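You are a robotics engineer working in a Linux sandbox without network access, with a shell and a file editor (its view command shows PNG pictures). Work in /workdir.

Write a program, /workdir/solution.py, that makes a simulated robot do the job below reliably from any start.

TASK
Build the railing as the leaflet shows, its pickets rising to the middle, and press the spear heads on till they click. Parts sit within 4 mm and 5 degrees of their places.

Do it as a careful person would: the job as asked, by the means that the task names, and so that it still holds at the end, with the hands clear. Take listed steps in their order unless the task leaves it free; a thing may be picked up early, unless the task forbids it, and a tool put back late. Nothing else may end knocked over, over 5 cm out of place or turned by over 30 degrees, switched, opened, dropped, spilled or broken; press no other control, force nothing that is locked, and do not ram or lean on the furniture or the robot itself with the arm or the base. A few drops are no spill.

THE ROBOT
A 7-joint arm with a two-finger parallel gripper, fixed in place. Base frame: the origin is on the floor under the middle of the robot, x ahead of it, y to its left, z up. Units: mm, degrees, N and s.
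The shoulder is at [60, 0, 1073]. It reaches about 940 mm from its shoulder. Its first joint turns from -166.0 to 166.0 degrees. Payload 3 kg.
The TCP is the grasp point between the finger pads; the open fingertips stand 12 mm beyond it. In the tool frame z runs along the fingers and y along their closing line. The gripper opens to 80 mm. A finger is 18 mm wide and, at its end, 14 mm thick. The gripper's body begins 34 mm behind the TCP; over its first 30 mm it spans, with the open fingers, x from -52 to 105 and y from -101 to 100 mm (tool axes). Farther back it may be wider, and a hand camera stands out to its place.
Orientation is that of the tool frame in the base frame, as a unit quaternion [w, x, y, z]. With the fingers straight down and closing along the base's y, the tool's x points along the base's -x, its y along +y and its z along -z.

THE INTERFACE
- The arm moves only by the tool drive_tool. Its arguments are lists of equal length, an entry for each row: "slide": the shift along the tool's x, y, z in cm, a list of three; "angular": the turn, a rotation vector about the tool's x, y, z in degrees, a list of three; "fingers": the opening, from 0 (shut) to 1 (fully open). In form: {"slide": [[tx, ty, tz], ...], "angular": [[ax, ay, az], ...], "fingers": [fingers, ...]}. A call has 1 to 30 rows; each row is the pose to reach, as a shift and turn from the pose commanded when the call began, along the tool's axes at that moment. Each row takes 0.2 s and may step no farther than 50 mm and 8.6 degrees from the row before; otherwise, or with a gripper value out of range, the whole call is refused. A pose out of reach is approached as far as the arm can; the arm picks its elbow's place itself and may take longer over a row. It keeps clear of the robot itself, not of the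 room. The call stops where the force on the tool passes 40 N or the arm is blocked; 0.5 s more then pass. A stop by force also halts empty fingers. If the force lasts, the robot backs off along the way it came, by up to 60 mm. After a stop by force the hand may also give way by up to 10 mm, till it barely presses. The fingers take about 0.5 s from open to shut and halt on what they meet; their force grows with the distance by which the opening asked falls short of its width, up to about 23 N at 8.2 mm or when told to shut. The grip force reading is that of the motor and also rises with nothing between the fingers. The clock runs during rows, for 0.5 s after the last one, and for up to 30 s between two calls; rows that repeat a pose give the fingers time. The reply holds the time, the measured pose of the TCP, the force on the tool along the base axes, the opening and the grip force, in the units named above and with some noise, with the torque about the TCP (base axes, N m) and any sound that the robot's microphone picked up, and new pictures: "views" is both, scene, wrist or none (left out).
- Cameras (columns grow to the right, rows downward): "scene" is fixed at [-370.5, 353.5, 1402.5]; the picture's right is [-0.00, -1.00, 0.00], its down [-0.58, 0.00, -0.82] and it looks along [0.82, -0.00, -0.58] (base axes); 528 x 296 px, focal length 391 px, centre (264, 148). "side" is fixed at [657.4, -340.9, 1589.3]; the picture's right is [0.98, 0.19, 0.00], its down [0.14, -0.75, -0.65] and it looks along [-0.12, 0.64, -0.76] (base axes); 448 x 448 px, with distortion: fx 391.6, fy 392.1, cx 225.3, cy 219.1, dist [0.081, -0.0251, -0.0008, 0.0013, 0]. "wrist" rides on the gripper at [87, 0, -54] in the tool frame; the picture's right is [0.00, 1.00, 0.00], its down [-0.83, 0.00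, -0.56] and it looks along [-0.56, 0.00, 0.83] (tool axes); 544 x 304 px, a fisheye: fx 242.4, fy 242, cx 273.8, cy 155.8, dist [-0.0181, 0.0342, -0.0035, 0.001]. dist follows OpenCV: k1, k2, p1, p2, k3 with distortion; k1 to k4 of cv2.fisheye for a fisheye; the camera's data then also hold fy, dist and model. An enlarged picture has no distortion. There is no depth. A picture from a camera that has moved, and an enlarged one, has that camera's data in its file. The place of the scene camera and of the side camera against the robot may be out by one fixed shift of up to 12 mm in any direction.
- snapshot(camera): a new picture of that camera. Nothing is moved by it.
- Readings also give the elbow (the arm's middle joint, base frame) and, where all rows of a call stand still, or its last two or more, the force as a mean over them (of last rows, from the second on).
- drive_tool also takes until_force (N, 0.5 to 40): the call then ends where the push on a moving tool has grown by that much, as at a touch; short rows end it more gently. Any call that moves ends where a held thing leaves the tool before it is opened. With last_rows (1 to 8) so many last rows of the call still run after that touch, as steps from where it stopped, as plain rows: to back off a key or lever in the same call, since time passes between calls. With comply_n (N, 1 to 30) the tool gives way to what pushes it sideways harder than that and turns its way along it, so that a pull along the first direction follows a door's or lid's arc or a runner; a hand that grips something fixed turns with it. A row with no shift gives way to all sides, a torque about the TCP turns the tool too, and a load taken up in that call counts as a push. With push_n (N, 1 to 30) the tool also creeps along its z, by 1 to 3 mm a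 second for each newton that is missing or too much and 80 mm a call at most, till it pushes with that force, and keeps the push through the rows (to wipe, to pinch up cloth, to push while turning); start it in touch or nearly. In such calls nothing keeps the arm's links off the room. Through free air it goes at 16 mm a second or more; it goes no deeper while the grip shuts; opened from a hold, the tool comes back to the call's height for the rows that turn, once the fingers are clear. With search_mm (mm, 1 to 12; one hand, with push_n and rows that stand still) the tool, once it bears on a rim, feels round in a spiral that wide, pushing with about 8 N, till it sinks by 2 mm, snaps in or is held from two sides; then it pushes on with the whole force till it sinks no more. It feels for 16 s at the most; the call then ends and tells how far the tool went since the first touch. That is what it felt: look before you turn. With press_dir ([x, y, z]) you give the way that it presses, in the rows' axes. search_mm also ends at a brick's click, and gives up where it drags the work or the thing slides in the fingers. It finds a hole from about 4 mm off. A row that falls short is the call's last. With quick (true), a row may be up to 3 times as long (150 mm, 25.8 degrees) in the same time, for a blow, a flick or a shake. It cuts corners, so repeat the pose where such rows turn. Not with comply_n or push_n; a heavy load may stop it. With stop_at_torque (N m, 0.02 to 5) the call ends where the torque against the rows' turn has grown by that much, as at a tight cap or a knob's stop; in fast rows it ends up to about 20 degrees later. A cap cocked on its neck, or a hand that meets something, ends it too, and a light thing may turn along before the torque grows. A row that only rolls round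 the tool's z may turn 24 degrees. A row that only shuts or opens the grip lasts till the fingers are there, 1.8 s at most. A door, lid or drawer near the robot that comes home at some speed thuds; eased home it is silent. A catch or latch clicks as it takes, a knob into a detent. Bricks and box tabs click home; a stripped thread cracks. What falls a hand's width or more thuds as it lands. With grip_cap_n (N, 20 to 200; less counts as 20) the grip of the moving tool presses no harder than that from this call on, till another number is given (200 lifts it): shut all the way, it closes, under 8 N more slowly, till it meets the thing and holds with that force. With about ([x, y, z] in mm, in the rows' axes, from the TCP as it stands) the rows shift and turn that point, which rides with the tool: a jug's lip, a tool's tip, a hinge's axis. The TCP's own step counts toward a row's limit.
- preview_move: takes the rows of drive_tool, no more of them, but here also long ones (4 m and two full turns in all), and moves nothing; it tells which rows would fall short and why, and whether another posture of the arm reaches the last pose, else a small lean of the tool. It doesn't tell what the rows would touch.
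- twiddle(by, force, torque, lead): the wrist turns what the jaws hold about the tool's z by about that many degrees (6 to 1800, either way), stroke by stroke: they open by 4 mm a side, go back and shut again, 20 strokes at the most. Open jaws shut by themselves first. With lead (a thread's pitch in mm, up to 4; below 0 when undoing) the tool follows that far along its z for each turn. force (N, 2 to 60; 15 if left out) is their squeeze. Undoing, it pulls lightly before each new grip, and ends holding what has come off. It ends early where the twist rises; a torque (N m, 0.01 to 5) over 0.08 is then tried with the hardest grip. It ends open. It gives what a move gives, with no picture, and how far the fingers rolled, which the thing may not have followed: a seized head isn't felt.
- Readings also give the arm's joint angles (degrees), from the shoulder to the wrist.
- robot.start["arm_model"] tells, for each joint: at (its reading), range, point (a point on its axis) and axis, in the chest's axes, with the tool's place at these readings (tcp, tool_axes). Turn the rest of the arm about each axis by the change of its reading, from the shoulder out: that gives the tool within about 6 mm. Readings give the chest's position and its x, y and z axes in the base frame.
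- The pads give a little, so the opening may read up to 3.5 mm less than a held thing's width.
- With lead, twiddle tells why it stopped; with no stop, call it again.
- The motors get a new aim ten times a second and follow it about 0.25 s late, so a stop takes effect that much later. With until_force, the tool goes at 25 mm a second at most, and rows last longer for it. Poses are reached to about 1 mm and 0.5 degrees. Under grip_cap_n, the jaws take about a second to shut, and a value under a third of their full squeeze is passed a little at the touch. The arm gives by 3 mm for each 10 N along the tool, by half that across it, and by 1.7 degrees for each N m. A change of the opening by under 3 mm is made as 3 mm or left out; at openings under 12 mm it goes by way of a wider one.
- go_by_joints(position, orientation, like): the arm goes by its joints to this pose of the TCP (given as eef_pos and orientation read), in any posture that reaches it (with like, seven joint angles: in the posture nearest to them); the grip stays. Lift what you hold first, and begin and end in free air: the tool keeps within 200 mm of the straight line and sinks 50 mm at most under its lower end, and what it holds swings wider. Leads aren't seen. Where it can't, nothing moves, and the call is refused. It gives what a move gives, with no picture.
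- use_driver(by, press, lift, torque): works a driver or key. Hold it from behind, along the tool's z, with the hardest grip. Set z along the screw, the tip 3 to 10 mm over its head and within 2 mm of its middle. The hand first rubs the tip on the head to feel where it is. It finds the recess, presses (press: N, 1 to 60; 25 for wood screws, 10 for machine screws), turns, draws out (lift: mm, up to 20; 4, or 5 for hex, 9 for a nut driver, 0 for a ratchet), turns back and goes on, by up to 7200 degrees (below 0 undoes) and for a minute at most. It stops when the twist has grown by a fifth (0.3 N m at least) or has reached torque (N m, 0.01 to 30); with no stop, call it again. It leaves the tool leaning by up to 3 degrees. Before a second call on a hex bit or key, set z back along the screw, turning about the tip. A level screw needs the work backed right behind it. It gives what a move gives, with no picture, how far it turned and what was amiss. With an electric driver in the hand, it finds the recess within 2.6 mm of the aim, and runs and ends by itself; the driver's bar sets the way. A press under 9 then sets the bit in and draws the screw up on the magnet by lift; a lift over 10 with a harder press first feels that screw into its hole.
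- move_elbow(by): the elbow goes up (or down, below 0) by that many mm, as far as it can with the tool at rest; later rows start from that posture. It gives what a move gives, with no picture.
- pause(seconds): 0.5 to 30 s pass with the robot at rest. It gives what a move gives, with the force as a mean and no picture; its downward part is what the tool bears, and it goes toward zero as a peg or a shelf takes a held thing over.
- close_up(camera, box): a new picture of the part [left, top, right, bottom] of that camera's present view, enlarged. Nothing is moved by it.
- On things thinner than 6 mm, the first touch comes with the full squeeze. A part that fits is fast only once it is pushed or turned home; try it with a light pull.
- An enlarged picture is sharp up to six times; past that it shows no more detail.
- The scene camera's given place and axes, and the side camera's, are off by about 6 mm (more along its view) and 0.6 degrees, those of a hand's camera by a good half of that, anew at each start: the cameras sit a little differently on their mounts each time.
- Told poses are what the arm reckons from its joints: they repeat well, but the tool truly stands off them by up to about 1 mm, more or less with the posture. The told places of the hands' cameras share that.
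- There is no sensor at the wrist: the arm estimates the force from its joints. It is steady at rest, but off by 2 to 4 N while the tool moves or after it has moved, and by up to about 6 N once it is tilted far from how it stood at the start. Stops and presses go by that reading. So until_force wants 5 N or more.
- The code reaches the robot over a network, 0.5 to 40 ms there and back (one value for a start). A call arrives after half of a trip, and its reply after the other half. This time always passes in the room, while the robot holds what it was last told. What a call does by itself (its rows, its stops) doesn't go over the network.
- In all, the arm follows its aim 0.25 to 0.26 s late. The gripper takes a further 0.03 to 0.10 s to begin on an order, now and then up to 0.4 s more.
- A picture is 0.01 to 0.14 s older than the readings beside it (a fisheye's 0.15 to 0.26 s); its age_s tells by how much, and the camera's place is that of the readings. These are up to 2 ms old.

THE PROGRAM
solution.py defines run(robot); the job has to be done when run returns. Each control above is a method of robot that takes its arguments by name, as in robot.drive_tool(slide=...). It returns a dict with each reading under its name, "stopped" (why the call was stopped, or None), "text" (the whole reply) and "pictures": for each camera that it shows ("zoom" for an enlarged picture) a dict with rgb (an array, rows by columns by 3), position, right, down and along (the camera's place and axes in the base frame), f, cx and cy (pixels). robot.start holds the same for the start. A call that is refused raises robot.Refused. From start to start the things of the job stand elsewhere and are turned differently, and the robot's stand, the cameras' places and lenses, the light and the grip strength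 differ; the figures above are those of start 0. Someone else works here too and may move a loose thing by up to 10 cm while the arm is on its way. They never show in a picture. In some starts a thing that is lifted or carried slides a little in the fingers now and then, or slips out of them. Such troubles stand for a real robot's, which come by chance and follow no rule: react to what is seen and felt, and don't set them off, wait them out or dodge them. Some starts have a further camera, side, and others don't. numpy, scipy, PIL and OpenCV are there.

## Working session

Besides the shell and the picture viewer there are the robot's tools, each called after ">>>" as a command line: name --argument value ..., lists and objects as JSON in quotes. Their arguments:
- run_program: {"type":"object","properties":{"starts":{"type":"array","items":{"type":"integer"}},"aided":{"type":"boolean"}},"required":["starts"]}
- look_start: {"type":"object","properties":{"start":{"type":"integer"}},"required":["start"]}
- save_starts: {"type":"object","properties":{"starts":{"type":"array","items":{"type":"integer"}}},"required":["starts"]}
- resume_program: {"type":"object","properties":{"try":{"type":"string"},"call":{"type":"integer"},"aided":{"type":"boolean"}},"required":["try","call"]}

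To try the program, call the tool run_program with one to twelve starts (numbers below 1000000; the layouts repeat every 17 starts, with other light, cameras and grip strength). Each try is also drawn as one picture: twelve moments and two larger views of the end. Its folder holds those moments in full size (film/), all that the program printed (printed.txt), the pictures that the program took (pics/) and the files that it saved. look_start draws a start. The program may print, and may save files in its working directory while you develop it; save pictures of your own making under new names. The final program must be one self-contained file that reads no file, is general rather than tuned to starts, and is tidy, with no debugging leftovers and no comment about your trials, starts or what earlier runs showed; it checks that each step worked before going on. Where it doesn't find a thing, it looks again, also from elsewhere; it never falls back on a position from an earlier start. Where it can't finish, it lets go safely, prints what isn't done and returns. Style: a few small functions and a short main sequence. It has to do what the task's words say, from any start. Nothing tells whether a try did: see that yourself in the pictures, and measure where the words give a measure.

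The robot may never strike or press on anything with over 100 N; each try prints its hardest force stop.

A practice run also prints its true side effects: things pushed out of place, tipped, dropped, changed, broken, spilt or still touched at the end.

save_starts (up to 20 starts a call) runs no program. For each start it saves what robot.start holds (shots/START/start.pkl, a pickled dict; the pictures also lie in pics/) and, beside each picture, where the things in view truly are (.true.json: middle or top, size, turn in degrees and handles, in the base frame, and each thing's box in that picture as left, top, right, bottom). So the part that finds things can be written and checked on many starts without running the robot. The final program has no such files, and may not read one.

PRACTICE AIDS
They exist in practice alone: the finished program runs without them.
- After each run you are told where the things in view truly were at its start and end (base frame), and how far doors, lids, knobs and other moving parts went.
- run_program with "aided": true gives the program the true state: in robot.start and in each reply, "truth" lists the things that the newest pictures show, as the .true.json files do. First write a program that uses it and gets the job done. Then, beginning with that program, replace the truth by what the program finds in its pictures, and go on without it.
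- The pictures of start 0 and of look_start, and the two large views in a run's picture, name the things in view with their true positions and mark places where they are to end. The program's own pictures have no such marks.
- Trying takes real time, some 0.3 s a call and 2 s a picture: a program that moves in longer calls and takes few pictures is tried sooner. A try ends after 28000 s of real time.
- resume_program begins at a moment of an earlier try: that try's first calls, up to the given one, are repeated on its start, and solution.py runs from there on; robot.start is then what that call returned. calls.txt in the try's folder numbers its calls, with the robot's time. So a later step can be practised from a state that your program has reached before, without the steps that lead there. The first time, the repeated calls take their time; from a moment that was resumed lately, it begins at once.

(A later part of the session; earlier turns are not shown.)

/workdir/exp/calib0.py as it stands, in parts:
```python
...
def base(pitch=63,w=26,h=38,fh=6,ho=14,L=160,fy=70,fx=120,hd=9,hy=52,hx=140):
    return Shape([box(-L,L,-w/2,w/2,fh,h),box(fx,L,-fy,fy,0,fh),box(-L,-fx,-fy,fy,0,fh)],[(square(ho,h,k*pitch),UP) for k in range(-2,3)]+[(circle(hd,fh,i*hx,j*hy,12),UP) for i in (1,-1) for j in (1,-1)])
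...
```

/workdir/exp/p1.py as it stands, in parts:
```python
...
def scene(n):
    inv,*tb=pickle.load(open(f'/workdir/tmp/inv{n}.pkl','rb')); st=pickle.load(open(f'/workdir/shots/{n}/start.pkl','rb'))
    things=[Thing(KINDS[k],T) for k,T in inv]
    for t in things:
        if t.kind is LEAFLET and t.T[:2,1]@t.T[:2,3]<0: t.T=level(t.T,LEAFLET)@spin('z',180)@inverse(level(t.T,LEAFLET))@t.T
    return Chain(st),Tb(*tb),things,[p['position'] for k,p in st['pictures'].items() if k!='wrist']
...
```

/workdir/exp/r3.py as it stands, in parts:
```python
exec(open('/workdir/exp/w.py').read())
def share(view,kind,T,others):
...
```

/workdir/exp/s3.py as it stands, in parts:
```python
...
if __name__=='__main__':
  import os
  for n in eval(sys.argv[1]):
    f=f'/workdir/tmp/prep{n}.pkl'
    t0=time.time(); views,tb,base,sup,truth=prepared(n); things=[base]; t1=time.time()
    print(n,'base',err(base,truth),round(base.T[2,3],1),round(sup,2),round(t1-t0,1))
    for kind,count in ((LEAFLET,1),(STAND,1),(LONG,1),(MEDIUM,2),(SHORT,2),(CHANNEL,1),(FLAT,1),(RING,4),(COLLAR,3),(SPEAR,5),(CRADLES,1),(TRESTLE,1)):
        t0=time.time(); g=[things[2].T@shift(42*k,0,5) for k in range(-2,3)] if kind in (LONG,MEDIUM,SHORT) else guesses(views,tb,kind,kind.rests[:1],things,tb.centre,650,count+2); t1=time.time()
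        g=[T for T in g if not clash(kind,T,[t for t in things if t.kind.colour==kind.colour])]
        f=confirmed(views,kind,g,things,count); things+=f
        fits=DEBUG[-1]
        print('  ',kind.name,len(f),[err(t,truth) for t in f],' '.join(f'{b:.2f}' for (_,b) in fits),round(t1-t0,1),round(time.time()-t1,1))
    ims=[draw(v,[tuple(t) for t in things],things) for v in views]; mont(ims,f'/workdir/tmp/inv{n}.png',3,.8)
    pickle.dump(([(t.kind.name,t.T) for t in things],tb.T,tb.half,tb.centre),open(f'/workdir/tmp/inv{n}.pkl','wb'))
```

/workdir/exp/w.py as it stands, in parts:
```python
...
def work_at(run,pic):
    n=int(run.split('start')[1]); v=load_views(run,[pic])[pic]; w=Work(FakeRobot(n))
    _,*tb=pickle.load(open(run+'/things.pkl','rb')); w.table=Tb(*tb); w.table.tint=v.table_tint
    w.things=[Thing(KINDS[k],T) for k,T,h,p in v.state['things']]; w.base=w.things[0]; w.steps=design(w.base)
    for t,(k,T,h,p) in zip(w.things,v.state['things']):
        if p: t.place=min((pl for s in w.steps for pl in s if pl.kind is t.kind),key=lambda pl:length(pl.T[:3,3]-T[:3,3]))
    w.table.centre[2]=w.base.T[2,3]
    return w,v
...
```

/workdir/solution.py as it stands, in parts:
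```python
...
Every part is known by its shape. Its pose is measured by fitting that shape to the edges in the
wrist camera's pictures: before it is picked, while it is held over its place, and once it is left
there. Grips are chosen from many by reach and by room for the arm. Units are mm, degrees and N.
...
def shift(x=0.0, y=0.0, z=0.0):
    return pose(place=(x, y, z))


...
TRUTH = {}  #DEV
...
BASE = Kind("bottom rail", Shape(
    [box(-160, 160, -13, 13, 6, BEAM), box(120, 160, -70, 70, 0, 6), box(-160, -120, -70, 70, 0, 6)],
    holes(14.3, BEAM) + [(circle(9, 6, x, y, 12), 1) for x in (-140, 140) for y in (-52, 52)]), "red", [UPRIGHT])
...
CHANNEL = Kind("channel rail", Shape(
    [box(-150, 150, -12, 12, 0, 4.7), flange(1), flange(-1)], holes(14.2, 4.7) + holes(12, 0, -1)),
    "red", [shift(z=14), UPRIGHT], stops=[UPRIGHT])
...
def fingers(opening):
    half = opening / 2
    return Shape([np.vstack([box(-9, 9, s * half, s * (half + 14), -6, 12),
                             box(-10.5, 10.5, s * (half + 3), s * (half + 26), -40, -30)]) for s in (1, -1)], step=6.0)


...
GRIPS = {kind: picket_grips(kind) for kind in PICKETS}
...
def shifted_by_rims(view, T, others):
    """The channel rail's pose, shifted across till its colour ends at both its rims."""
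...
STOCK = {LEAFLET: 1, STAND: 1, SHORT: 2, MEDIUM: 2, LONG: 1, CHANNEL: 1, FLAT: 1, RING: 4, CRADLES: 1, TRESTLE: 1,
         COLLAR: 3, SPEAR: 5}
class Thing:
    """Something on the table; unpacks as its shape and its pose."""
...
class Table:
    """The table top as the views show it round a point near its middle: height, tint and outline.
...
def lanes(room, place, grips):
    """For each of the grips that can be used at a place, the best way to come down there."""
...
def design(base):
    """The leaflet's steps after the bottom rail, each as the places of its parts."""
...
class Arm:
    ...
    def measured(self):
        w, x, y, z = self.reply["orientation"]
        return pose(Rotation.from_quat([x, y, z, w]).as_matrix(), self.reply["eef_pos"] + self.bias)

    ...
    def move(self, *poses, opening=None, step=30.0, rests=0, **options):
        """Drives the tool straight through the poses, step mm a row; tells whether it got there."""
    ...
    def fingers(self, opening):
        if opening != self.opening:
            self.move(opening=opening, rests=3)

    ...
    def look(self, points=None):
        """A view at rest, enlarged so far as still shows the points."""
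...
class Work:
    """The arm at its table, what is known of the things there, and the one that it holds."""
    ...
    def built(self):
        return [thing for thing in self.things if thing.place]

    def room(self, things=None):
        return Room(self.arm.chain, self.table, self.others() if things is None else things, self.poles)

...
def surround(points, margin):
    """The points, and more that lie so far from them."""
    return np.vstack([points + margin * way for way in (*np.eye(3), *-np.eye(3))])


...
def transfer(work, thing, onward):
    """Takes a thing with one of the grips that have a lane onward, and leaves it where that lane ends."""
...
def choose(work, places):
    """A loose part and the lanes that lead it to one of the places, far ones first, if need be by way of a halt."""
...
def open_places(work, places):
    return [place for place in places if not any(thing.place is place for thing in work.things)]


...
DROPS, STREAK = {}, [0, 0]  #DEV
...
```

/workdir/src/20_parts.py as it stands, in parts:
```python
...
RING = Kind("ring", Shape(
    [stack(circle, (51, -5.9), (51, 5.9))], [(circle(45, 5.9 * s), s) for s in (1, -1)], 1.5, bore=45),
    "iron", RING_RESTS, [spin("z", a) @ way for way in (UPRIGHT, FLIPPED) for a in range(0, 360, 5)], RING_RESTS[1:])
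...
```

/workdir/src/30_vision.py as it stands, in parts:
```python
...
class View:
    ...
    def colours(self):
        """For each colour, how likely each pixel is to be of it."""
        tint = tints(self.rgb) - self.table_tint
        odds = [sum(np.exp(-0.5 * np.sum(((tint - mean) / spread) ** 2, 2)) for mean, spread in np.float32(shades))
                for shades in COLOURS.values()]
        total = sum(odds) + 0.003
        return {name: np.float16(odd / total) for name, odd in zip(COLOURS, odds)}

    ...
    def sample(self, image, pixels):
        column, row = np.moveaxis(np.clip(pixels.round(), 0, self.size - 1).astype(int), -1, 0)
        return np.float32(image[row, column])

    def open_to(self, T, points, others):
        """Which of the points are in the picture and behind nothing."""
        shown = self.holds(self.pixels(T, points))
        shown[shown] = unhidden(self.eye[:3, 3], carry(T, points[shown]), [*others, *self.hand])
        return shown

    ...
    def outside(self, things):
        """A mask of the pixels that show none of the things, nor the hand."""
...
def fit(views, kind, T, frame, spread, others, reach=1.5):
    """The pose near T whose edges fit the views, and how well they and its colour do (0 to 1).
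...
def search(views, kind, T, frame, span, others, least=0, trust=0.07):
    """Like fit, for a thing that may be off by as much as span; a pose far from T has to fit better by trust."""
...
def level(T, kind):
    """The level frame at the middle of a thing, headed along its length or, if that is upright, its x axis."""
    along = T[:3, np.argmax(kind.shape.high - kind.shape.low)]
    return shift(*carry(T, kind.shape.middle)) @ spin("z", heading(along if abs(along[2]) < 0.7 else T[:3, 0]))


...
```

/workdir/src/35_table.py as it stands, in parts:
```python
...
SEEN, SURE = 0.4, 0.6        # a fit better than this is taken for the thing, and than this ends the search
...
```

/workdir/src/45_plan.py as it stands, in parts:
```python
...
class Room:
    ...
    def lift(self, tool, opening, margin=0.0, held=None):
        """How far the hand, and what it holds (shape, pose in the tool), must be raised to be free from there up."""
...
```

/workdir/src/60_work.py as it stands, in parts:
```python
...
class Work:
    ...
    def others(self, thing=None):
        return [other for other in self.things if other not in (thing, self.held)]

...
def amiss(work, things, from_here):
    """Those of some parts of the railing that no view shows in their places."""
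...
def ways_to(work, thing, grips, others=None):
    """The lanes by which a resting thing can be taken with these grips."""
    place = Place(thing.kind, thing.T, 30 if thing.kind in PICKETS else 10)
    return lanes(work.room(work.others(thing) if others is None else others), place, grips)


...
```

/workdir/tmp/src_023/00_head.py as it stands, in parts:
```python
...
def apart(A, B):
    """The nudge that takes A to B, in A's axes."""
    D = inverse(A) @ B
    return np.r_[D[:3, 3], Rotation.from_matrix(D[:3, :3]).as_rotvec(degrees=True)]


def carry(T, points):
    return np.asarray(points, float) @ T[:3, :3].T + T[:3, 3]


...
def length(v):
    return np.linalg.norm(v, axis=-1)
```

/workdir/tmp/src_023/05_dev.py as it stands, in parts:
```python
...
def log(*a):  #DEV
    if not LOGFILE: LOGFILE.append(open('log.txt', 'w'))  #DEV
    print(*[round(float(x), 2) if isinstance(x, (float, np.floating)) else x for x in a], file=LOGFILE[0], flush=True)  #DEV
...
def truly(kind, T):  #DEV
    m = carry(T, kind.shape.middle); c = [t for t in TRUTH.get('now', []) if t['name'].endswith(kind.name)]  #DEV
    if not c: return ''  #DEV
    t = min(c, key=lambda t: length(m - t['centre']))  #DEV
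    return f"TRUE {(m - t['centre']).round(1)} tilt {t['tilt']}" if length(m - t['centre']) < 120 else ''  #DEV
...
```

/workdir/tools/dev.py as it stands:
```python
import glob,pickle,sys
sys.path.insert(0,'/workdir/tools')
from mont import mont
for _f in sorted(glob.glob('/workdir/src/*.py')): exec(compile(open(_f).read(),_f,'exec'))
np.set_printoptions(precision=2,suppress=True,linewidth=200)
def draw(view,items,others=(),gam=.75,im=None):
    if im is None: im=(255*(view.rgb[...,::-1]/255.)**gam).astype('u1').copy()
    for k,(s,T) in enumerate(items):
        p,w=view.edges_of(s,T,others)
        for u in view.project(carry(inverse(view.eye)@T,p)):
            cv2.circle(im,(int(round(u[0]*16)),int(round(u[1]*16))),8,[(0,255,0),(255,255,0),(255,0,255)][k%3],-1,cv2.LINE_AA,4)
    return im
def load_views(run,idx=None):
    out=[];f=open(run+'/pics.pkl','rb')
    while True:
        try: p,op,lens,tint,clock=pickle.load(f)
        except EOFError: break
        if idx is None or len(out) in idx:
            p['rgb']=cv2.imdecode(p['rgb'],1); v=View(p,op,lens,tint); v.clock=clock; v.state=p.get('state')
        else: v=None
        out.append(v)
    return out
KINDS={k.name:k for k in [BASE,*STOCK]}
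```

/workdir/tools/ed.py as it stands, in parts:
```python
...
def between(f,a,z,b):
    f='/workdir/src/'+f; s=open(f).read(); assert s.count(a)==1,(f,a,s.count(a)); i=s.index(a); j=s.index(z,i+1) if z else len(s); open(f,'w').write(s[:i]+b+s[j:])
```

View /workdir/tmp/a.png

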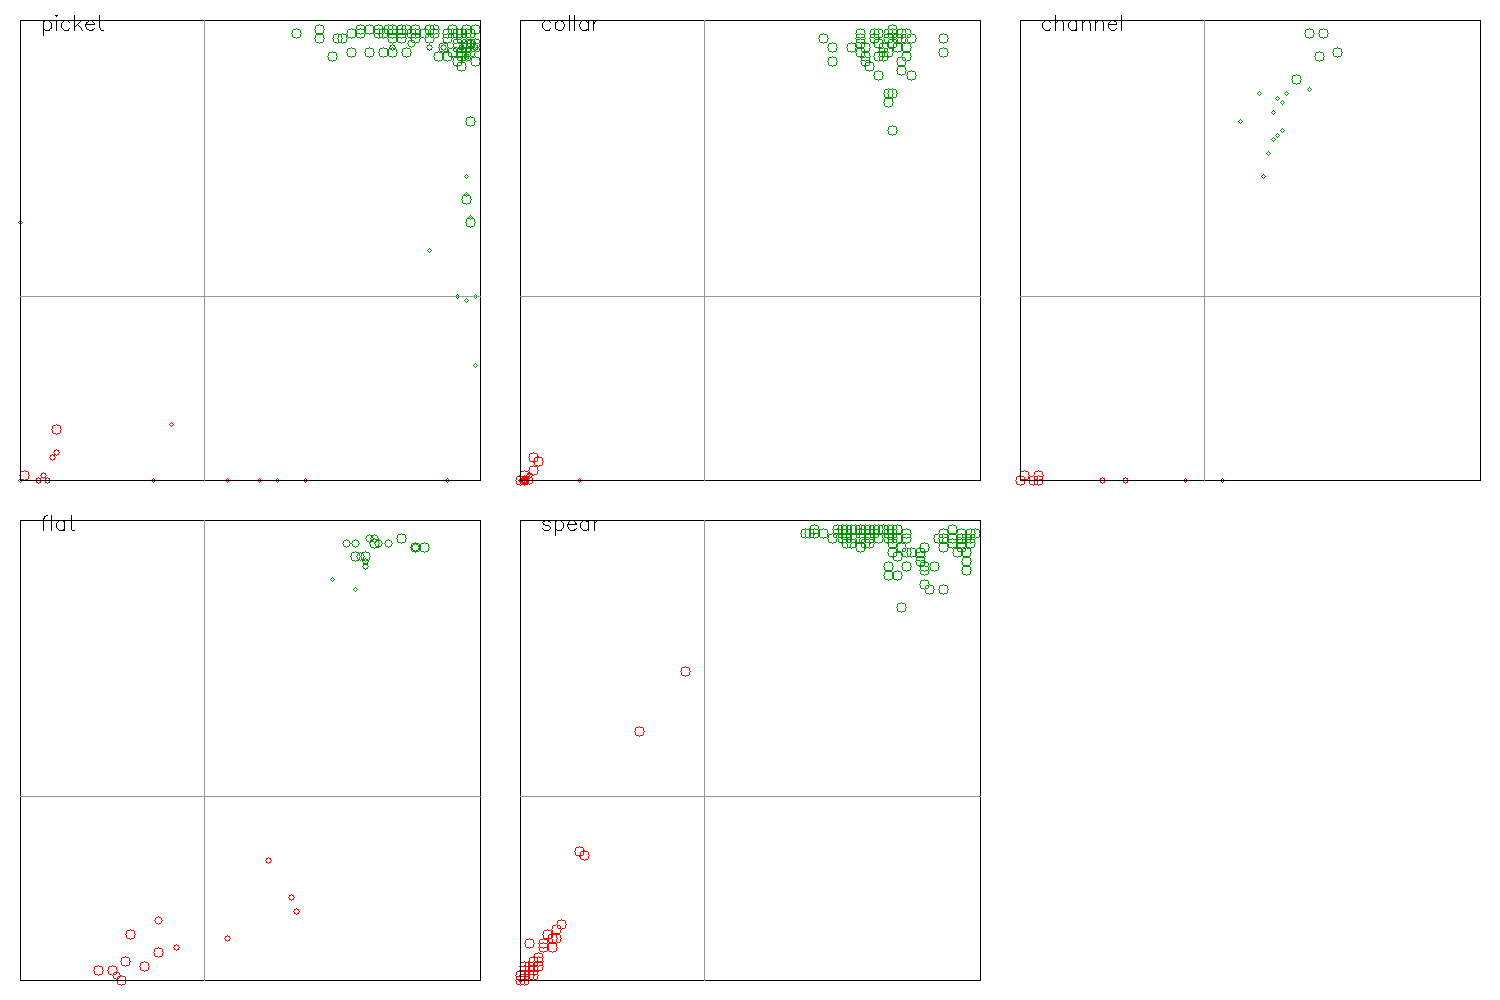

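```bash
cd /workdir && python - <<'EOF'
exec(open('tools/ed.py').read())
between('30_vision.py','    T, core = frame @ own, kind.shape.core[:200]\n','def search(','''    return frame @ own, support * min(1.0, 2 * colour_share(views, kind, frame @ own, others))


def colour_share(views, kind, T, others, backdrop=()):
    """How much of a thing at T has its colour in the views, save where it lies before things of the backdrop."""
    core, shares = kind.shape.core[:200], []
    shades = [kind.colour] + ["paper"] * (kind.colour == "brass")        # brass may glare
    for view in views:
        pixels = view.pixels(T, core[view.open_to(T, core, others)])
        if backdrop:
            pixels = pixels[view.sample(view.outside(backdrop), pixels) > 0]
        shares += list(sum(view.sample(view.colours[shade], pixels) for shade in shades))
    return (sum(shares) + 1) / (len(shares) + 3)


''')
between('60_work.py','    goal, middle = base @ thing.place.own','def amiss(','''    kind, goal, others = thing.kind, base @ thing.place.own, work.others(thing)
    T, support = fit(views, kind, goal, level(goal, kind), (2, 2, 2, 2, 2, 2), others, 2.5)
    share = colour_share(views, kind, T, others, [other for other in others if other.kind.colour == kind.colour])
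    off = length(carry(T, kind.shape.middle) - carry(goal, kind.shape.middle))
    log('  sits', kind.name, support, apart(goal, T), 'share', share, truly(kind, T))  #DEV
    return support > (0.3 if kind is RING else SEEN) and share > 0.45 and off < 3.5


''')
EOF
bash tools/build.sh; cat tools/build.sh; ls exp tmp | head -120; cat src/40_chain.py | head -30; grep -n -B6 "transfer ring" runs/024_start105/log.txt | head -12 | cut -c1-150; sed -n 335,345p runs/024_start105/calls.txt | cut -c1-150
```

```text
1840 solution.py
# build.sh [final]
cd /workdir
if [ "$1" = final ]; then cat src/*.py | grep -v '#DEV$' > solution.py; else cat src/*.py > solution.py; fi
python -c "import ast;ast.parse(open('/workdir/solution.py').read())"; python -m pyflakes solution.py 2>/dev/null; wc -l solution.py
exp:
arm.py
base.py
c1.py
calib0.py
col.py
d1.py
d2.py
d3.py
d4.py
d5.py
d6.py
data.py
dims.py
e2.py
e3.py
e4.py
e5.py
e6.py
e7.py
f1.py
f2.py
f3.py
g1.py
h1.py
h2.py
l1.py
l2.py
l3.py
l4.py
l5.py
m1.py
map.py
p1.py
p2.py
p3.py
p4.py
r1.py
r2.py
r3.py
s1.py
s2.py
s3.py
s4.py
s5.py
s6.py
s7.py
s8.py
w.py
w1.py
w2.py
w3.py
w4.py
w5.py
x1.py
x2.py
x3.py

tmp:
a.png
b.png
c.png
c1.txt
c2.txt
col.pkl
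d.png
d2a.txt
d2b.txt
e.py
f1_new.txt
f1_old.txt
fail0_23.png
fail0_28.png
fail0_41.png
fail0_5.png
fail0_50.png
fail0_56.png
fail0_57.png
fail1_1.png
fail1_13.png
fail1_25.png
fail1_31.png
fail1_48.png
fail1_49.png
fail1_51.png
fail1_53.png
fail1_57.png
fail1_8.png
fail2_1.png
fail2_4.png
fail2_42.png
fail2_43.png
fail2_54.png
fail2_58.png
fail2_8.png
fail2_9.png
fail3_15.png
fail3_19.png
fail3_2.png
fail3_23.png
fail3_3.png
fail3_30.png
fail3_35.png
fail3_54.png
fail3_55.png
fail4_1.png
fail4_10.png
fail4_12.png
fail4_14.png
fail4_15.png
fail4_16.png
fail4_17.png
fail4_19.png
fail4_2.png
fail4_20.png
fail4_21.png
fail4_23.png
fail4_24.png
fail4_25.png
fail4_26.png
# ---------------------------------------------------------------- kinematics

class Chain:
    """The arm's kinematics, for many postures at once."""

    def __init__(self, start):
        model = start["arm_model"]
        chest = pose(np.array(start["chest axes"]).T, start["chest position"])
        self.at = np.array(model["at"])
        self.low, self.high = np.array(model["range"]).T
        self.low[[1, 3]] = -40, 32        # neither leant back nor stretched out
        self.points = carry(chest, model["point"])
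        self.axes = np.array(model["axis"]) @ chest[:3, :3].T
        self.axes /= length(self.axes)[:, None]
        self.twists = np.zeros((7, 4, 4))
        self.twists[:, :3, :3] = np.cross(np.eye(3), self.axes[:, None])
        self.twists[:, :3, 3] = np.cross(self.points, self.axes)
        self.tool = chest @ pose(Rotation.from_matrix(np.array(model["tool_axes"]).T).as_matrix(), model["tcp"])
        self.shoulder = self.points[0]
        elbow, wrist, forearm, side = self.points[3], self.points[4], self.axes[4], self.axes[5]
        balls = ([(3, elbow + s * self.axes[3], 62) for s in (-45, 45)]
                 + [(4, wrist - back * forearm + out * side, radius) for back, out, radius in
                    ((300, 0, 62), (220, 0, 62), (175, 45, 52), (120, 80, 38), (65, 90, 42), (0, 65, 65))]
                 + [(5, wrist, 60)] + [(5, carry(self.tool, (0, 0, z)), 58) for z in (-237, -197)]
                 + [(6, carry(self.tool, (0, 0, -140)), 50), (6, carry(self.tool, (0, -60, -125)), 32)])
        self.ball_links, self.ball_centres, self.ball_radii = map(np.array, zip(*balls))

    def links(self, q):
        """How each link has moved from the model's posture."""
        angles = np.radians(q - self.at)[..., None, None]
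415-  base 0.93 [ 0.4   0.29 -0.05  0.    0.   -0.  ]
416-  sits channel rail 0.54 [ 0.37  0.27  0.41  0.52  0.06 -0.17] TRUE [-0.4  1.6 -0.6] tilt 0
417-   mv 335 546.2 [ 406.1  481.3 1162.8] err [ 0.08 -0.21  0.21 -0.13 -0.16  0.22] F [0.4, 1.3, -1.0] gap 79.8 0.0 q [ 56   7   3  97 -15  80 -78] 
418-   pic 67 f 559.7
419-  base 0.89 [-0.1   0.24 -0.03 -0.   -0.    0.06]
420-  sits channel rail 0.55 [ 0.13  0.32  0.62  0.4   0.22 -0.25] TRUE [ 0.1  1.1 -0.4] tilt 0
421:transfer ring grip 0 0.09 0.26 tops 65 140.8 goal [ 96.    0.  118.2]
--
446-   mv 359 584.2 [322.9 555.9 894.8] err [-0.    0.04  0.    0.06 -0.05 -0.04] F [0.2, 1.1, 0.5] gap 23.2 0.1 q [ 65  26   1 110 -14  49 -63]  mean
447-   mv 360 586.1 [ 321.6  556.  1023.7] err [-0.48  0.7   0.21  0.11  0.35  0.19] F [-1.0, 0.2, -1.4] gap 23.2 0.0 q [ 64  16   4 104 -12  64 -65] 
448-   mv 361 587.4 [ 321.8  555.9 1023.6] err [-0.29  0.64  0.35  0.11  0.35  0.19] F [-0.9, 0.3, -1.3] gap 80.2 0.0 q [ 64  16   4 104 -12  64 -65] 
449-   pic 72 f 1159.0
335 546.2 s go_by_joints
336 547.2 s pause
337 547.2 s close_up
338 555.5 s go_by_joints
339 556.5 s pause
340 556.5 s close_up
341 558.2 s drive_tool
342 561.3 s drive_tool
343 562.6 s drive_tool
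344 563.7 s drive_tool
345 565.1 s drive_tool
```

>>> save_starts --starts '[101,103,105]'

```text
shots/101: start.pkl, pics/000_scene.true.json, pics/000_wrist.true.json, pics/000_side.true.json
shots/103: start.pkl, pics/000_scene.true.json, pics/000_wrist.true.json, pics/000_side.true.json
shots/105: start.pkl, pics/000_scene.true.json, pics/000_wrist.true.json, pics/000_side.true.json
```

```bash
cd /workdir && for s in 101 103; do grep -n -B5 "transfer ring" runs/024_start$s/log.txt | head -6 | cut -c1-120; done; grep -n "pause\|close_up\|go_by" runs/024_start101/calls.txt | sed -n 150,152p; head -5 runs/024_start101/calls.txt
```

```text
330-  sits channel rail 0.58 [ 0.31 -0.08  0.31  0.07  0.04 -0.  ] TRUE [ 0.5  0.7 -0.7] tilt 0
331-   mv 253 416.0 [ 685.4 -145.2 1076.6] err [-0.03 -0.35 -0.85  0.    0.25 -0.13] F [1.0, -0.5, -1.6] gap 79.8 0.0 q 
332-   pic 50 f 753.3
333-  base 0.87 [ 0.33  0.26 -0.    0.    0.   -0.01]
334-  sits channel rail 0.65 [ 0.33 -0.28  0.67  0.16  0.08 -0.03] TRUE [ 0.4  0.7 -0.2] tilt 0
335:transfer ring grip 0 0.09 0.25 tops 65 140.8 goal [ 96.    0.  118.2]
355-  sits channel rail 0.52 [ 0.34 -0.12  0.65 -0.06 -0.15  0.1 ] TRUE [-0.3  0.9  0.9] tilt 0
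356-   mv 275 454.8 [ 651.   370.  1128.3] err [ 0.34 -0.62  0.37 -0.04 -0.12 -0.22] F [0.0, 1.9, 0.4] gap 79.6 0.1 q [ 
357-   pic 54 f 611.0
358-  base 0.81 [ 0.31  0.24  0.17 -0.   -0.    0.13]
359-  sits channel rail 0.56 [0.83 0.13 0.52 0.16 0.1  0.01] TRUE [-0.9  0.6  0.8] tilt 0
360:transfer ring grip 0 0.14 0.26 tops 65 140.8 goal [-96.    0.  118.2]
266:266 439.9 s close_up
268:268 442.6 s pause
269:269 442.6 s close_up
1 1.8 s drive_tool
2 3.9 s go_by_joints
3 4.9 s pause
4 4.9 s close_up
5 6.6 s go_by_joints
```

```bash
cd /workdir && export OMP_NUM_THREADS=1 OPENBLAS_NUM_THREADS=1 && cat > exp/r4.py <<'EOF'
exec(open('/workdir/exp/w.py').read())
import base64
states=[]
for n,pic in ((101,50),(103,54),(105,67)):
    run=f'runs/024_start{n}'; v=load_views(run,[pic])[pic]; st=pickle.load(open(f'shots/{n}/start.pkl','rb'))
    f=open(run+'/pics.pkl','rb')
    for _ in range(pic+1): p,op,lens,tint,clock=pickle.load(f)
    _,*tb=pickle.load(open(run+'/things.pkl','rb'))
    pics={k:{a:(np.asarray(b).tolist() if a!='rgb' else b.shape) for a,b in p.items()} for k,p in st['pictures'].items()}
    L=lambda x:np.asarray(x).tolist()
    states.append(dict(at=L(v.tool[:3,3]),model=st['arm_model'],pics=pics,lens=L(lens),tint=L(tint),tb=[L(x) for x in tb],things=[(k,L(T),p) for k,T,h,p in v.state['things']]))
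src=open('/workdir/solution.py').read() if False else ''.join(open(f).read() for f in sorted(glob.glob('/workdir/src/*.py')))
src+='''

STATES='''+repr(states)+'''
import os
RNG=np.random.default_rng(int.from_bytes(os.urandom(4),'little')); NOW={}
class Rob(Spy):
    def __init__(s,robot,start): s.robot,s.calls,s.start=robot,0,start
def centre_on_groove(work, place):
    arm, channel = work.arm, next(thing for thing in work.built() if thing.kind is CHANNEL)
    view = arm.look(surround(carry(place.T, RING.shape.corners), 12))
    work.held.T = arm.T @ inverse(work.hold)
    groove = shifted_by_rims(view, channel.T, [thing for thing in work.things if thing is not channel])
    d=RNG.uniform(1.0,3.0)*RNG.choice([-1,1])
    arm.move(shift(*(d-apart(groove, work.held.T)[1]) * groove[:3, 1]) @ arm.T, rests=1)
    NOW.update(groove=groove,hold=work.hold,before=apart(groove,arm.measured@inverse(work.hold))[1],drop=(arm.measured@inverse(work.hold))[2,3]-place.T[2,3],
       side=np.sign(groove[:3,1]@arm.T[:3,1]),F=np.array(arm.reply['force']),rim=apart(channel.T, groove)[1])
def let_go(work, lane):
    arm, thing = work.arm, work.held
    arm.fingers(round(work.width) + 11)
    NOW['after']=apart(NOW['groove'],arm.measured@inverse(work.hold))[1]
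    work.held, thing.T, thing.place = None, lane.place.T, lane.place if lane.place.base else None
    arm.move(shift(z=max(lane.top, arm.T[2, 3] - (thing.T @ work.hold)[2, 3])) @ thing.T @ work.hold, step=20)
    arm.fingers(80)
def run(robot):
    st=min(STATES,key=lambda s:length(np.array(s['at'])-robot.start['eef_pos']))
    pics={k:dict(p,rgb=np.zeros(p['rgb'],'u1')) for k,p in st['pics'].items()}
    w=Work(Rob(robot,dict(robot.start,arm_model=st['model'],pictures=pics)))
    w.arm.lens,w.arm.table_tint=np.array(st['lens']),np.float32(st['tint'])
    w.table=Table.__new__(Table); w.table.T,w.table.half,w.table.centre=map(np.array,st['tb']); w.table.failed=[]; w.table.tint=w.arm.table_tint
    K={k.name:k for k in [BASE,*STOCK]}; w.things=[Thing(K[k],np.array(T)) for k,T,p in st['things']]; w.base=w.things[0]; steps=design(w.base)
    for t,(k,T,p) in zip(w.things,st['things']):
        if p: t.place=min((pl for s in steps for pl in s if pl.kind is t.kind),key=lambda pl:length(pl.T[:3,3]-t.T[:3,3]))
    w.table.centre[2]=w.base.T[2,3]; DROPS['rng']=RNG; w.arm.look(); turns=RING.turns
    for _ in range(4):
        thing,onward=choose(w,open_places(w,steps[3])); place=next(iter(onward.values())).place; vert=False
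        if abs(place.own[0,3])<50 and RNG.random()<0.5:
            RING.turns=turns[[0,36,72,108]]; v=lanes(w.room(),place,GRIPS[RING][:1]); RING.turns=turns
            if v: onward,vert=v,True
        transfer(w,thing,onward)
        wrong=amiss(w,[thing],True)
        true=[t for t in TRUTH.get('now',[]) if t['name'].endswith('ring') and length(np.array(t['centre'])-place.T[:3,3])<8]
        print('RES',int(place.own[0,3]),'vert',vert,'drop %.1f before %.2f after %.2f rim %.1f side %d'%tuple(NOW[k] for k in ('drop','before','after','rim','side')),'F',NOW['F'],'seen',not wrong,'true',bool(true))
'''
open('/workdir/solution.py','w').write(src)
EOF
python exp/r4.py && python -m pyflakes solution.py | head; grep -n "" runs/024_start101/calls.txt | sed -n 253,255p;  grep -n "" runs/024_start103/calls.txt | sed -n 275,277p
```

```text
253:253 416.0 s go_by_joints
254:254 417.1 s pause
255:255 417.1 s close_up
275:275 454.8 s go_by_joints
276:276 455.8 s pause
277:277 455.9 s close_up
python3.13: No module named pyflakes
```

>>> resume_program --try "024_start101" --call 255 --aided true

```text
start 101: the program crashed; ended at 513 s after 61 calls; force stops 0; side effects: none; picture: runs/026_start101/film.png
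truly, at the start (base frame, mm): bottom rail middle [649.0, 69.0, 759.0], turned -104.0 degrees; short picket middle [716.0, 413.0, 830.0], turned -71.0 degrees; medium picket middle [756.0, 294.0, 840.0], turned -71.0 degrees; long picket middle [702.0, 453.0, 850.0], turned -71.0 degrees; medium picket middle [729.0, 373.0, 840.0], turned -71.0 degrees; short picket middle [743.0, 333.0, 830.0], turned -71.0 degrees; cast collar middle [456.0, 299.0, 765.0], turned 133.0 degrees; cast collar middle [583.0, 393.0, 765.0], turned 15.0 degrees; cast collar middle [732.0, 573.0, 765.0], turned -94.0 degrees; channel rail middle [496.0, 84.0, 759.0], turned -86.0 degrees; flat rail middle [440.0, 79.0, 756.0], turned -86.0 degrees; iron ring middle [663.0, -251.0, 774.0], turned -95.0 degrees; iron ring middle [719.0, -256.0, 774.0], turned -95.0 degrees; iron ring middle [655.0, -334.0, 774.0], turned -95.0 degrees; iron ring middle [711.0, -340.0, 774.0], turned -95.0 degrees; spear head middle [457.0, -205.0, 749.0], turned -110.0 degrees
truly, at the end (base frame, mm): bottom rail middle [649.0, 69.0, 759.0], turned -104.0 degrees; short picket middle [618.0, -55.0, 837.0], turned -104.0 degrees; medium picket middle [664.0, 131.0, 847.0], turned -104.0 degrees; long picket middle [649.0, 69.0, 857.0], turned -14.0 degrees; medium picket middle [633.0, 7.0, 847.0], turned -14.0 degrees; short picket middle [680.0, 193.0, 837.0], turned -104.0 degrees; cast collar middle [649.0, 69.0, 803.0], turned 74.0 degrees; cast collar middle [681.0, 193.0, 803.0], turned -14.0 degrees; cast collar middle [617.0, -55.0, 803.0], turned -15.0 degrees; channel rail middle [649.0, 69.0, 833.0], turned 76.0 degrees; flat rail middle [440.0, 79.0, 756.0], turned -86.0 degrees; iron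 ring middle [672.0, 162.0, 859.0], turned 76.0 degrees; iron ring middle [719.0, -256.0, 774.0], turned -95.0 degrees; iron ring middle [795.0, 67.0, 746.0], turned 81.0 degrees; iron ring middle [711.0, -340.0, 774.0], turned -95.0 degrees; spear head middle [457.0, -205.0, 749.0], turned -110.0 degrees
RES 96 vert False drop 11.1 before -2.14 after -2.12 rim -0.2 side 1 F [ 0.6  2.5 -2.1] seen True true True
RES 32 vert True drop 15.8 before 3.36 after 3.36 rim -0.1 side 1 F [1.1 0.  0.5] seen False true False
Traceback (most recent call last):
  File "solution.py", line 1879, in run
    transfer(w,thing,onward)
    ~~~~~~~~^^^^^^^^^^^^^^^^
  File "solution.py", line 1680, in transfer
    raise Trouble(f"a {thing.kind.name} cannot be gripped where it is")
<run_path>.Trouble: a ring cannot be gripped where it is
```

```bash
cd /workdir && export OMP_NUM_THREADS=1 OPENBLAS_NUM_THREADS=1 && python - <<'EOF'
s=open('exp/r4.py').read()
s=s.replace("    for _ in range(4):\n        thing,onward","    while open_places(w,steps[3]):\n        thing,onward")
s=s.replace("if v: onward,vert=v,True","if v and ways_to(w,thing,v): onward,vert=v,True")
s=s.replace("        wrong=amiss(w,[thing],True)\n","        if not thing.place: continue\n        wrong=amiss(w,[thing],True)\n")
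s=s.replace("    NOW['after']=","    if lane.place.base: NOW['after']=")
open('exp/r4.py','w').write(s)
EOF
python exp/r4.py; grep -E "transfer|locate" runs/026_start101/log.txt | cut -c1-150; grep -E "transfer ring" runs/024_start10[135]/log.txt
```

```text
transfer ring grip 0 0.09 0.25 tops 65 140.8 goal [ 96.    0.  118.2]
  locate ring 0.91 [ 0.92  0.03 -0.34  0.   -0.    0.  ] TRUE [ 0.2  0.9 -0.7] tilt 90
transfer ring grip 0 0.09 1.11 tops 65 160.8 goal [ 32.    0.  118.2]
  locate ring 0.92 [ 1.06  0.06 -0.05  0.   -0.09  0.  ] TRUE [ 0.5  0.4 -0.6] tilt 90
runs/024_start101/log.txt:transfer ring grip 0 0.09 0.25 tops 65 140.8 goal [ 96.    0.  118.2]
runs/024_start101/log.txt:transfer ring grip 0 0.09 0.59 tops 65 160.8 goal [ 32.    0.  118.2]
runs/024_start101/log.txt:transfer ring grip 2 0.64 3.26 tops 65 65 halt [ 550.65 -326.22  764.71]
runs/024_start101/log.txt:transfer ring grip 0 0.07 0.6 tops 65 160.8 goal [-32.    0.  118.2]
runs/024_start101/log.txt:transfer ring grip 2 0.64 2.93 tops 65 65 halt [ 550.65 -326.22  764.63]
runs/024_start101/log.txt:transfer ring grip 0 0.07 0.28 tops 65 140.8 goal [-96.    0.  118.2]
runs/024_start103/log.txt:transfer ring grip 0 0.14 0.26 tops 65 140.8 goal [-96.    0.  118.2]
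runs/024_start103/log.txt:transfer ring grip 0 0.16 0.59 tops 65 160.8 goal [-32.    0.  118.2]
runs/024_start103/log.txt:transfer ring grip 0 0.34 0.25 tops 65 140.8 goal [ 96.    0.  118.2]
runs/024_start103/log.txt:transfer ring grip 0 0.45 0.59 tops 65 160.8 goal [ 32.    0.  118.2]
runs/024_start105/log.txt:transfer ring grip 0 0.09 0.26 tops 65 140.8 goal [ 96.    0.  118.2]
runs/024_start105/log.txt:transfer ring grip 0 0.09 0.59 tops 65 160.8 goal [ 32.    0.  118.2]
runs/024_start105/log.txt:transfer ring grip 0 0.09 0.6 tops 65 160.8 goal [-32.    0.  118.2]
runs/024_start105/log.txt:transfer ring grip 0 0.08 0.26 tops 65 140.8 goal [-96.    0.  118.2]
```

>>> resume_program --try "024_start105" --call 337 --aided true

```text
start 105: the program ran to its end; ended at 706 s after 105 calls; force stops 0; side effects: none; picture: runs/027_start105/film.png
truly, at the start (base frame, mm): bottom rail middle [398.0, 490.0, 759.0], turned -41.0 degrees; short picket middle [185.0, 744.0, 830.0], turned -43.0 degrees; medium picket middle [278.0, 659.0, 840.0], turned -43.0 degrees; long picket middle [155.0, 772.0, 850.0], turned -43.0 degrees; medium picket middle [216.0, 716.0, 840.0], turned -43.0 degrees; short picket middle [247.0, 687.0, 830.0], turned -43.0 degrees; cast collar middle [52.0, 687.0, 765.0], turned 111.0 degrees; cast collar middle [271.0, 777.0, 765.0], turned 71.0 degrees; cast collar middle [52.0, 573.0, 765.0], turned -142.0 degrees; channel rail middle [296.0, 428.0, 759.0], turned -43.0 degrees; flat rail middle [258.0, 387.0, 756.0], turned -43.0 degrees; iron ring middle [620.0, 276.0, 774.0], turned -38.0 degrees; iron ring middle [655.0, 320.0, 774.0], turned -38.0 degrees; iron ring middle [686.0, 224.0, 774.0], turned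 -38.0 degrees; iron ring middle [721.0, 268.0, 774.0], turned -38.0 degrees; spear head middle [571.0, 540.0, 749.0], turned 146.0 degrees
truly, at the end (base frame, mm): bottom rail middle [398.0, 490.0, 759.0], turned -41.0 degrees; short picket middle [494.0, 406.0, 837.0], turned -131.0 degrees; medium picket middle [349.0, 533.0, 847.0], turned 49.0 degrees; long picket middle [397.0, 491.0, 857.0], turned 139.0 degrees; medium picket middle [445.0, 448.0, 847.0], turned -41.0 degrees; short picket middle [301.0, 575.0, 837.0], turned -131.0 degrees; cast collar middle [301.0, 575.0, 803.0], turned 49.0 degrees; cast collar middle [494.0, 406.0, 803.0], turned -132.0 degrees; cast collar middle [398.0, 491.0, 803.0], turned -129.0 degrees; channel rail middle [397.0, 491.0, 833.0], turned -41.0 degrees; flat rail middle [258.0, 387.0, 756.0], turned -43.0 degrees; iron ring middle [372.0, 512.0, 859.0], turned 140.0 degrees; iron ring middle [470.0, 426.0, 859.0], turned -41.0 degrees; iron ring middle [326.0, 554.0, 859.0], turned 139.0 degrees; iron ring middle [420.0, 469.0, 859.0], turned -41.0 degrees; spear head middle [775.0, 108.0, 749.0], turned 45.0 degrees
RES 96 vert False drop 10.5 before -1.43 after -1.35 rim -0.2 side 1 F [ 0.5  0.4 -1.6] seen True true True
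RES 32 vert False drop 30.9 before 1.36 after 1.44 rim 0.4 side 1 F [-0.3  1.  -0.3] seen True true True
RES -32 vert True drop 36.3 before 1.22 after 1.22 rim 0.3 side 1 F [-1.3 -0.9  0.5] seen True true True
RES -96 vert False drop 10.6 before -1.80 after -1.80 rim 0.6 side 1 F [-1.2  0.9 -0.1] seen True true True
```

>>> resume_program --try "024_start103" --call 277 --aided true

```text
start 103: the program ran to its end; ended at 652 s after 125 calls; force stops 0; side effects: none; picture: runs/028_start103/film.png
truly, at the start (base frame, mm): bottom rail middle [536.0, 469.0, 759.0], turned -40.0 degrees; short picket middle [284.0, 752.0, 830.0], turned -36.0 degrees; medium picket middle [386.0, 678.0, 840.0], turned -36.0 degrees; long picket middle [250.0, 777.0, 850.0], turned -36.0 degrees; medium picket middle [318.0, 727.0, 840.0], turned -36.0 degrees; short picket middle [352.0, 703.0, 830.0], turned -36.0 degrees; cast collar middle [191.0, 638.0, 765.0], turned -50.0 degrees; cast collar middle [276.0, 532.0, 765.0], turned 115.0 degrees; cast collar middle [631.0, 654.0, 765.0], turned -116.0 degrees; channel rail middle [400.0, 390.0, 759.0], turned -48.0 degrees; flat rail middle [358.0, 352.0, 756.0], turned -48.0 degrees; iron ring middle [744.0, 267.0, 774.0], turned -46.0 degrees; iron ring middle [785.0, 306.0, 774.0], turned -46.0 degrees; iron ring middle [803.0, 207.0, 774.0], turned -46.0 degrees; iron ring middle [843.0, 246.0, 774.0], turned -46.0 degrees; spear head middle [732.0, 204.0, 749.0], turned 145.0 degrees
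truly, at the end (base frame, mm): bottom rail middle [536.0, 469.0, 759.0], turned -40.0 degrees; short picket middle [438.0, 552.0, 837.0], turned -40.0 degrees; medium picket middle [584.0, 427.0, 847.0], turned 50.0 degrees; long picket middle [535.0, 469.0, 857.0], turned -130.0 degrees; medium picket middle [486.0, 510.0, 847.0], turned -40.0 degrees; short picket middle [633.0, 386.0, 837.0], turned -40.0 degrees; cast collar middle [536.0, 469.0, 803.0], turned 141.0 degrees; cast collar middle [438.0, 552.0, 803.0], turned 50.0 degrees; cast collar middle [633.0, 386.0, 803.0], turned -40.0 degrees; channel rail middle [535.0, 469.0, 833.0], turned 140.0 degrees; flat rail middle [358.0, 352.0, 756.0], turned -48.0 degrees; iron ring middle [608.0, 408.0, 859.0], turned -40.0 degrees; iron ring middle [394.0, 438.0, 746.0], turned -24.0 degrees; iron ring middle [561.0, 448.0, 859.0], turned -41.0 degrees; iron ring middle [560.0, 547.0, 746.0], turned 119.0 degrees; spear head middle [732.0, 204.0, 749.0], turned 145.0 degrees
RES -96 vert False drop 12.5 before 0.84 after 1.34 rim -0.2 side 1 F [1.4 0.1 2.6] seen True true True
RES -32 vert True drop 37.9 before 2.26 after 2.60 rim -0.6 side 1 F [0.8 1.2 3.2] seen True true True
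RES 96 vert False drop 13.1 before -3.29 after -3.29 rim -0.3 side 1 F [0.2 0.8 0.8] seen False true False
RES 32 vert True drop 37.4 before 1.27 after 1.50 rim -0.3 side -1 F [1.4 1.8 1.6] seen False true False
```

```bash
cd /workdir && export OMP_NUM_THREADS=1 OPENBLAS_NUM_THREADS=1 && python - <<'EOF'
s=open('exp/r4.py').read()
s=s.replace("d=RNG.uniform(1.0,3.0)*","d=RNG.uniform(1.0,2.3)*")
s=s.replace("    arm.move(shift(*(d-apart","    if abs(place.own[0,3])>50: arm.move(shift(z=RNG.choice([5,20,20]))@arm.T)\n    arm.move(shift(*(d-apart")
s=s.replace("if abs(place.own[0,3])<50 and RNG.random()<0.5:","if abs(place.own[0,3])<50 and RNG.random()<0.9:")
s=s.replace("if v and ways_to(w,thing,v):","if v and ways_to(w,thing,v) and w.room().lift(place.T@next(iter(v.values())).hold,23)<22:")
open('exp/r4.py','w').write(s)
EOF
python exp/r4.py
```

```text
(no output)
```

>>> resume_program --try "024_start105" --call 337

```text
start 105: the program crashed; ended at 566 s after 10 calls; force stops 0; side effects: none; picture: runs/029_start105/film.png
truly, at the start (base frame, mm): bottom rail middle [398.0, 490.0, 759.0], turned -41.0 degrees; short picket middle [185.0, 744.0, 830.0], turned -43.0 degrees; medium picket middle [278.0, 659.0, 840.0], turned -43.0 degrees; long picket middle [155.0, 772.0, 850.0], turned -43.0 degrees; medium picket middle [216.0, 716.0, 840.0], turned -43.0 degrees; short picket middle [247.0, 687.0, 830.0], turned -43.0 degrees; cast collar middle [52.0, 687.0, 765.0], turned 111.0 degrees; cast collar middle [271.0, 777.0, 765.0], turned 71.0 degrees; cast collar middle [52.0, 573.0, 765.0], turned -142.0 degrees; channel rail middle [296.0, 428.0, 759.0], turned -43.0 degrees; flat rail middle [258.0, 387.0, 756.0],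 turned -43.0 degrees; iron ring middle [620.0, 276.0, 774.0], turned -38.0 degrees; iron ring middle [655.0, 320.0, 774.0], turned -38.0 degrees; iron ring middle [686.0, 224.0, 774.0], turned -38.0 degrees; iron ring middle [721.0, 268.0, 774.0], turned -38.0 degrees; spear head middle [571.0, 540.0, 749.0], turned 146.0 degrees
truly, at the end (base frame, mm): bottom rail middle [398.0, 490.0, 759.0], turned -41.0 degrees; short picket middle [494.0, 406.0, 837.0], turned -131.0 degrees; medium picket middle [349.0, 533.0, 847.0], turned 49.0 degrees; long picket middle [398.0, 491.0, 857.0], turned 139.0 degrees; medium picket middle [446.0, 448.0, 847.0], turned -41.0 degrees; short picket middle [301.0, 575.0, 837.0], turned -131.0 degrees; cast collar middle [301.0, 575.0, 803.0], turned 49.0 degrees; cast collar middle [494.0, 406.0, 803.0], turned -132.0 degrees; cast collar middle [398.0, 491.0, 803.0], turned -129.0 degrees; channel rail middle [397.0, 490.0, 833.0], turned -41.0 degrees; flat rail middle [258.0, 387.0, 756.0], turned -43.0 degrees; iron ring middle [620.0, 276.0, 774.0], turned -38.0 degrees; iron ring middle [655.0, 320.0, 774.0], turned -38.0 degrees; iron ring middle [687.0, 222.0, 774.0], turned -38.0 degrees; iron ring middle [721.0, 268.0, 774.0], turned -38.0 degrees; spear head middle [775.0, 108.0, 749.0], turned 45.0 degrees
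Traceback (most recent call last):
  File "solution.py", line 1880, in run
    transfer(w,thing,onward)
    ~~~~~~~~^^^^^^^^^^^^^^^^
  File "solution.py", line 1686, in transfer
    take(work, thing, lane)
    ~~~~^^^^^^^^^^^^^^^^^^^
  File "solution.py", line 1579, in take
    work.check_grip()
    ~~~~~~~~~~~~~~~^^
  File "solution.py", line 1373, in check_grip
    self.lose(self.held, "slipped out of the fingers")
    ~~~~~~~~~^^^^^^^^^^^^^^^^^^^^^^^^^^^^^^^^^^^^^^^^^
  File "solution.py", line 1369, in lose
    raise Trouble(f"a {thing.kind.name} {how}")
<run_path>.Trouble: a ring slipped out of the fingers
```

>>> resume_program --try "024_start103" --call 277

```text
start 103: the program ran to its end; ended at 627 s after 117 calls; force stops 0; side effects: none; picture: runs/030_start103/film.png
truly, at the start (base frame, mm): bottom rail middle [536.0, 469.0, 759.0], turned -40.0 degrees; short picket middle [284.0, 752.0, 830.0], turned -36.0 degrees; medium picket middle [386.0, 678.0, 840.0], turned -36.0 degrees; long picket middle [250.0, 777.0, 850.0], turned -36.0 degrees; medium picket middle [318.0, 727.0, 840.0], turned -36.0 degrees; short picket middle [352.0, 703.0, 830.0], turned -36.0 degrees; cast collar middle [191.0, 638.0, 765.0], turned -50.0 degrees; cast collar middle [276.0, 532.0, 765.0], turned 115.0 degrees; cast collar middle [631.0, 654.0, 765.0], turned -116.0 degrees; channel rail middle [400.0, 390.0, 759.0], turned -48.0 degrees; flat rail middle [358.0, 352.0, 756.0], turned -48.0 degrees; iron ring middle [744.0, 267.0, 774.0], turned -46.0 degrees; iron ring middle [785.0, 306.0, 774.0], turned -46.0 degrees; iron ring middle [803.0, 207.0, 774.0], turned -46.0 degrees; iron ring middle [843.0, 246.0, 774.0], turned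 -46.0 degrees; spear head middle [732.0, 204.0, 749.0], turned 145.0 degrees
truly, at the end (base frame, mm): bottom rail middle [536.0, 469.0, 759.0], turned -40.0 degrees; short picket middle [438.0, 552.0, 837.0], turned -40.0 degrees; medium picket middle [584.0, 427.0, 847.0], turned 50.0 degrees; long picket middle [536.0, 469.0, 857.0], turned -130.0 degrees; medium picket middle [486.0, 510.0, 847.0], turned -40.0 degrees; short picket middle [633.0, 386.0, 837.0], turned -40.0 degrees; cast collar middle [536.0, 469.0, 803.0], turned 141.0 degrees; cast collar middle [438.0, 552.0, 803.0], turned 50.0 degrees; cast collar middle [633.0, 386.0, 803.0], turned -40.0 degrees; channel rail middle [535.0, 469.0, 833.0], turned 140.0 degrees; flat rail middle [358.0, 352.0, 756.0], turned -48.0 degrees; iron ring middle [609.0, 407.0, 859.0], turned -40.0 degrees; iron ring middle [463.0, 531.0, 859.0], turned -40.0 degrees; iron ring middle [616.0, 515.0, 746.0], turned -17.0 degrees; iron ring middle [511.0, 489.0, 859.0], turned -41.0 degrees; spear head middle [732.0, 204.0, 749.0], turned 145.0 degrees
RES -96 vert False drop 33.0 before -2.00 after -2.00 rim -0.4 side 1 F [0.2 1.1 3.4] seen True true False
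RES -32 vert False drop 32.8 before 1.24 after 2.24 rim -0.5 side 1 F [ 2.6  0.5 -1.1] seen False true False
RES 96 vert False drop 17.1 before 1.10 after 1.10 rim -0.4 side 1 F [1.1 1.4 0.2] seen True true False
RES 32 vert False drop 27.6 before 1.52 after 1.52 rim -0.9 side 1 F [1.4 1.3 0.7] seen True true False
```

>>> resume_program --try "024_start101" --call 255

```text
start 101: the program ran to its end; ended at 686 s after 142 calls; force stops 0; side effects: none; picture: runs/031_start101/film.png
truly, at the start (base frame, mm): bottom rail middle [649.0, 69.0, 759.0], turned -104.0 degrees; short picket middle [716.0, 413.0, 830.0], turned -71.0 degrees; medium picket middle [756.0, 294.0, 840.0], turned -71.0 degrees; long picket middle [702.0, 453.0, 850.0], turned -71.0 degrees; medium picket middle [729.0, 373.0, 840.0], turned -71.0 degrees; short picket middle [743.0, 333.0, 830.0], turned -71.0 degrees; cast collar middle [456.0, 299.0, 765.0], turned 133.0 degrees; cast collar middle [583.0, 393.0, 765.0], turned 15.0 degrees; cast collar middle [732.0, 573.0, 765.0], turned -94.0 degrees; channel rail middle [496.0, 84.0, 759.0], turned -86.0 degrees; flat rail middle [440.0, 79.0, 756.0], turned -86.0 degrees; iron ring middle [663.0, -251.0, 774.0], turned -95.0 degrees; iron ring middle [719.0, -256.0, 774.0], turned -95.0 degrees; iron ring middle [655.0, -334.0, 774.0], turned -95.0 degrees; iron ring middle [711.0, -340.0, 774.0], turned -95.0 degrees; spear head middle [457.0, -205.0, 749.0], turned -110.0 degrees
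truly, at the end (base frame, mm): bottom rail middle [649.0, 69.0, 759.0], turned -104.0 degrees; short picket middle [618.0, -55.0, 837.0], turned -104.0 degrees; medium picket middle [664.0, 131.0, 847.0], turned -104.0 degrees; long picket middle [649.0, 69.0, 857.0], turned -14.0 degrees; medium picket middle [633.0, 7.0, 847.0], turned -14.0 degrees; short picket middle [680.0, 193.0, 837.0], turned -104.0 degrees; cast collar middle [649.0, 69.0, 803.0], turned 74.0 degrees; cast collar middle [681.0, 193.0, 803.0], turned -14.0 degrees; cast collar middle [617.0, -55.0, 803.0], turned -15.0 degrees; channel rail middle [649.0, 69.0, 833.0], turned 76.0 degrees; flat rail middle [440.0, 79.0, 756.0], turned -86.0 degrees; iron ring middle [673.0, 162.0, 859.0], turned 76.0 degrees; iron ring middle [625.0, -24.0, 859.0], turned -104.0 degrees; iron ring middle [657.0, 101.0, 859.0], turned 76.0 degrees; iron ring middle [641.0, 38.0, 859.0], turned -104.0 degrees; spear head middle [457.0, -205.0, 749.0], turned -110.0 degrees
RES 96 vert False drop 31.8 before 1.23 after 1.13 rim -0.4 side 1 F [ 0.4  1.2 -0.4] seen True true False
RES 32 vert True drop 16.8 before 1.66 after 1.66 rim -0.2 side 1 F [0.3 0.2 1.1] seen True true False
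RES -32 vert False drop 31.8 before -1.60 after -1.60 rim -0.2 side 1 F [-0.5  1.  -0.9] seen True true False
RES -96 vert False drop 31.0 before -1.29 after -1.29 rim -0.1 side 1 F [ 0.9  0.7 -1.8] seen True true False
```

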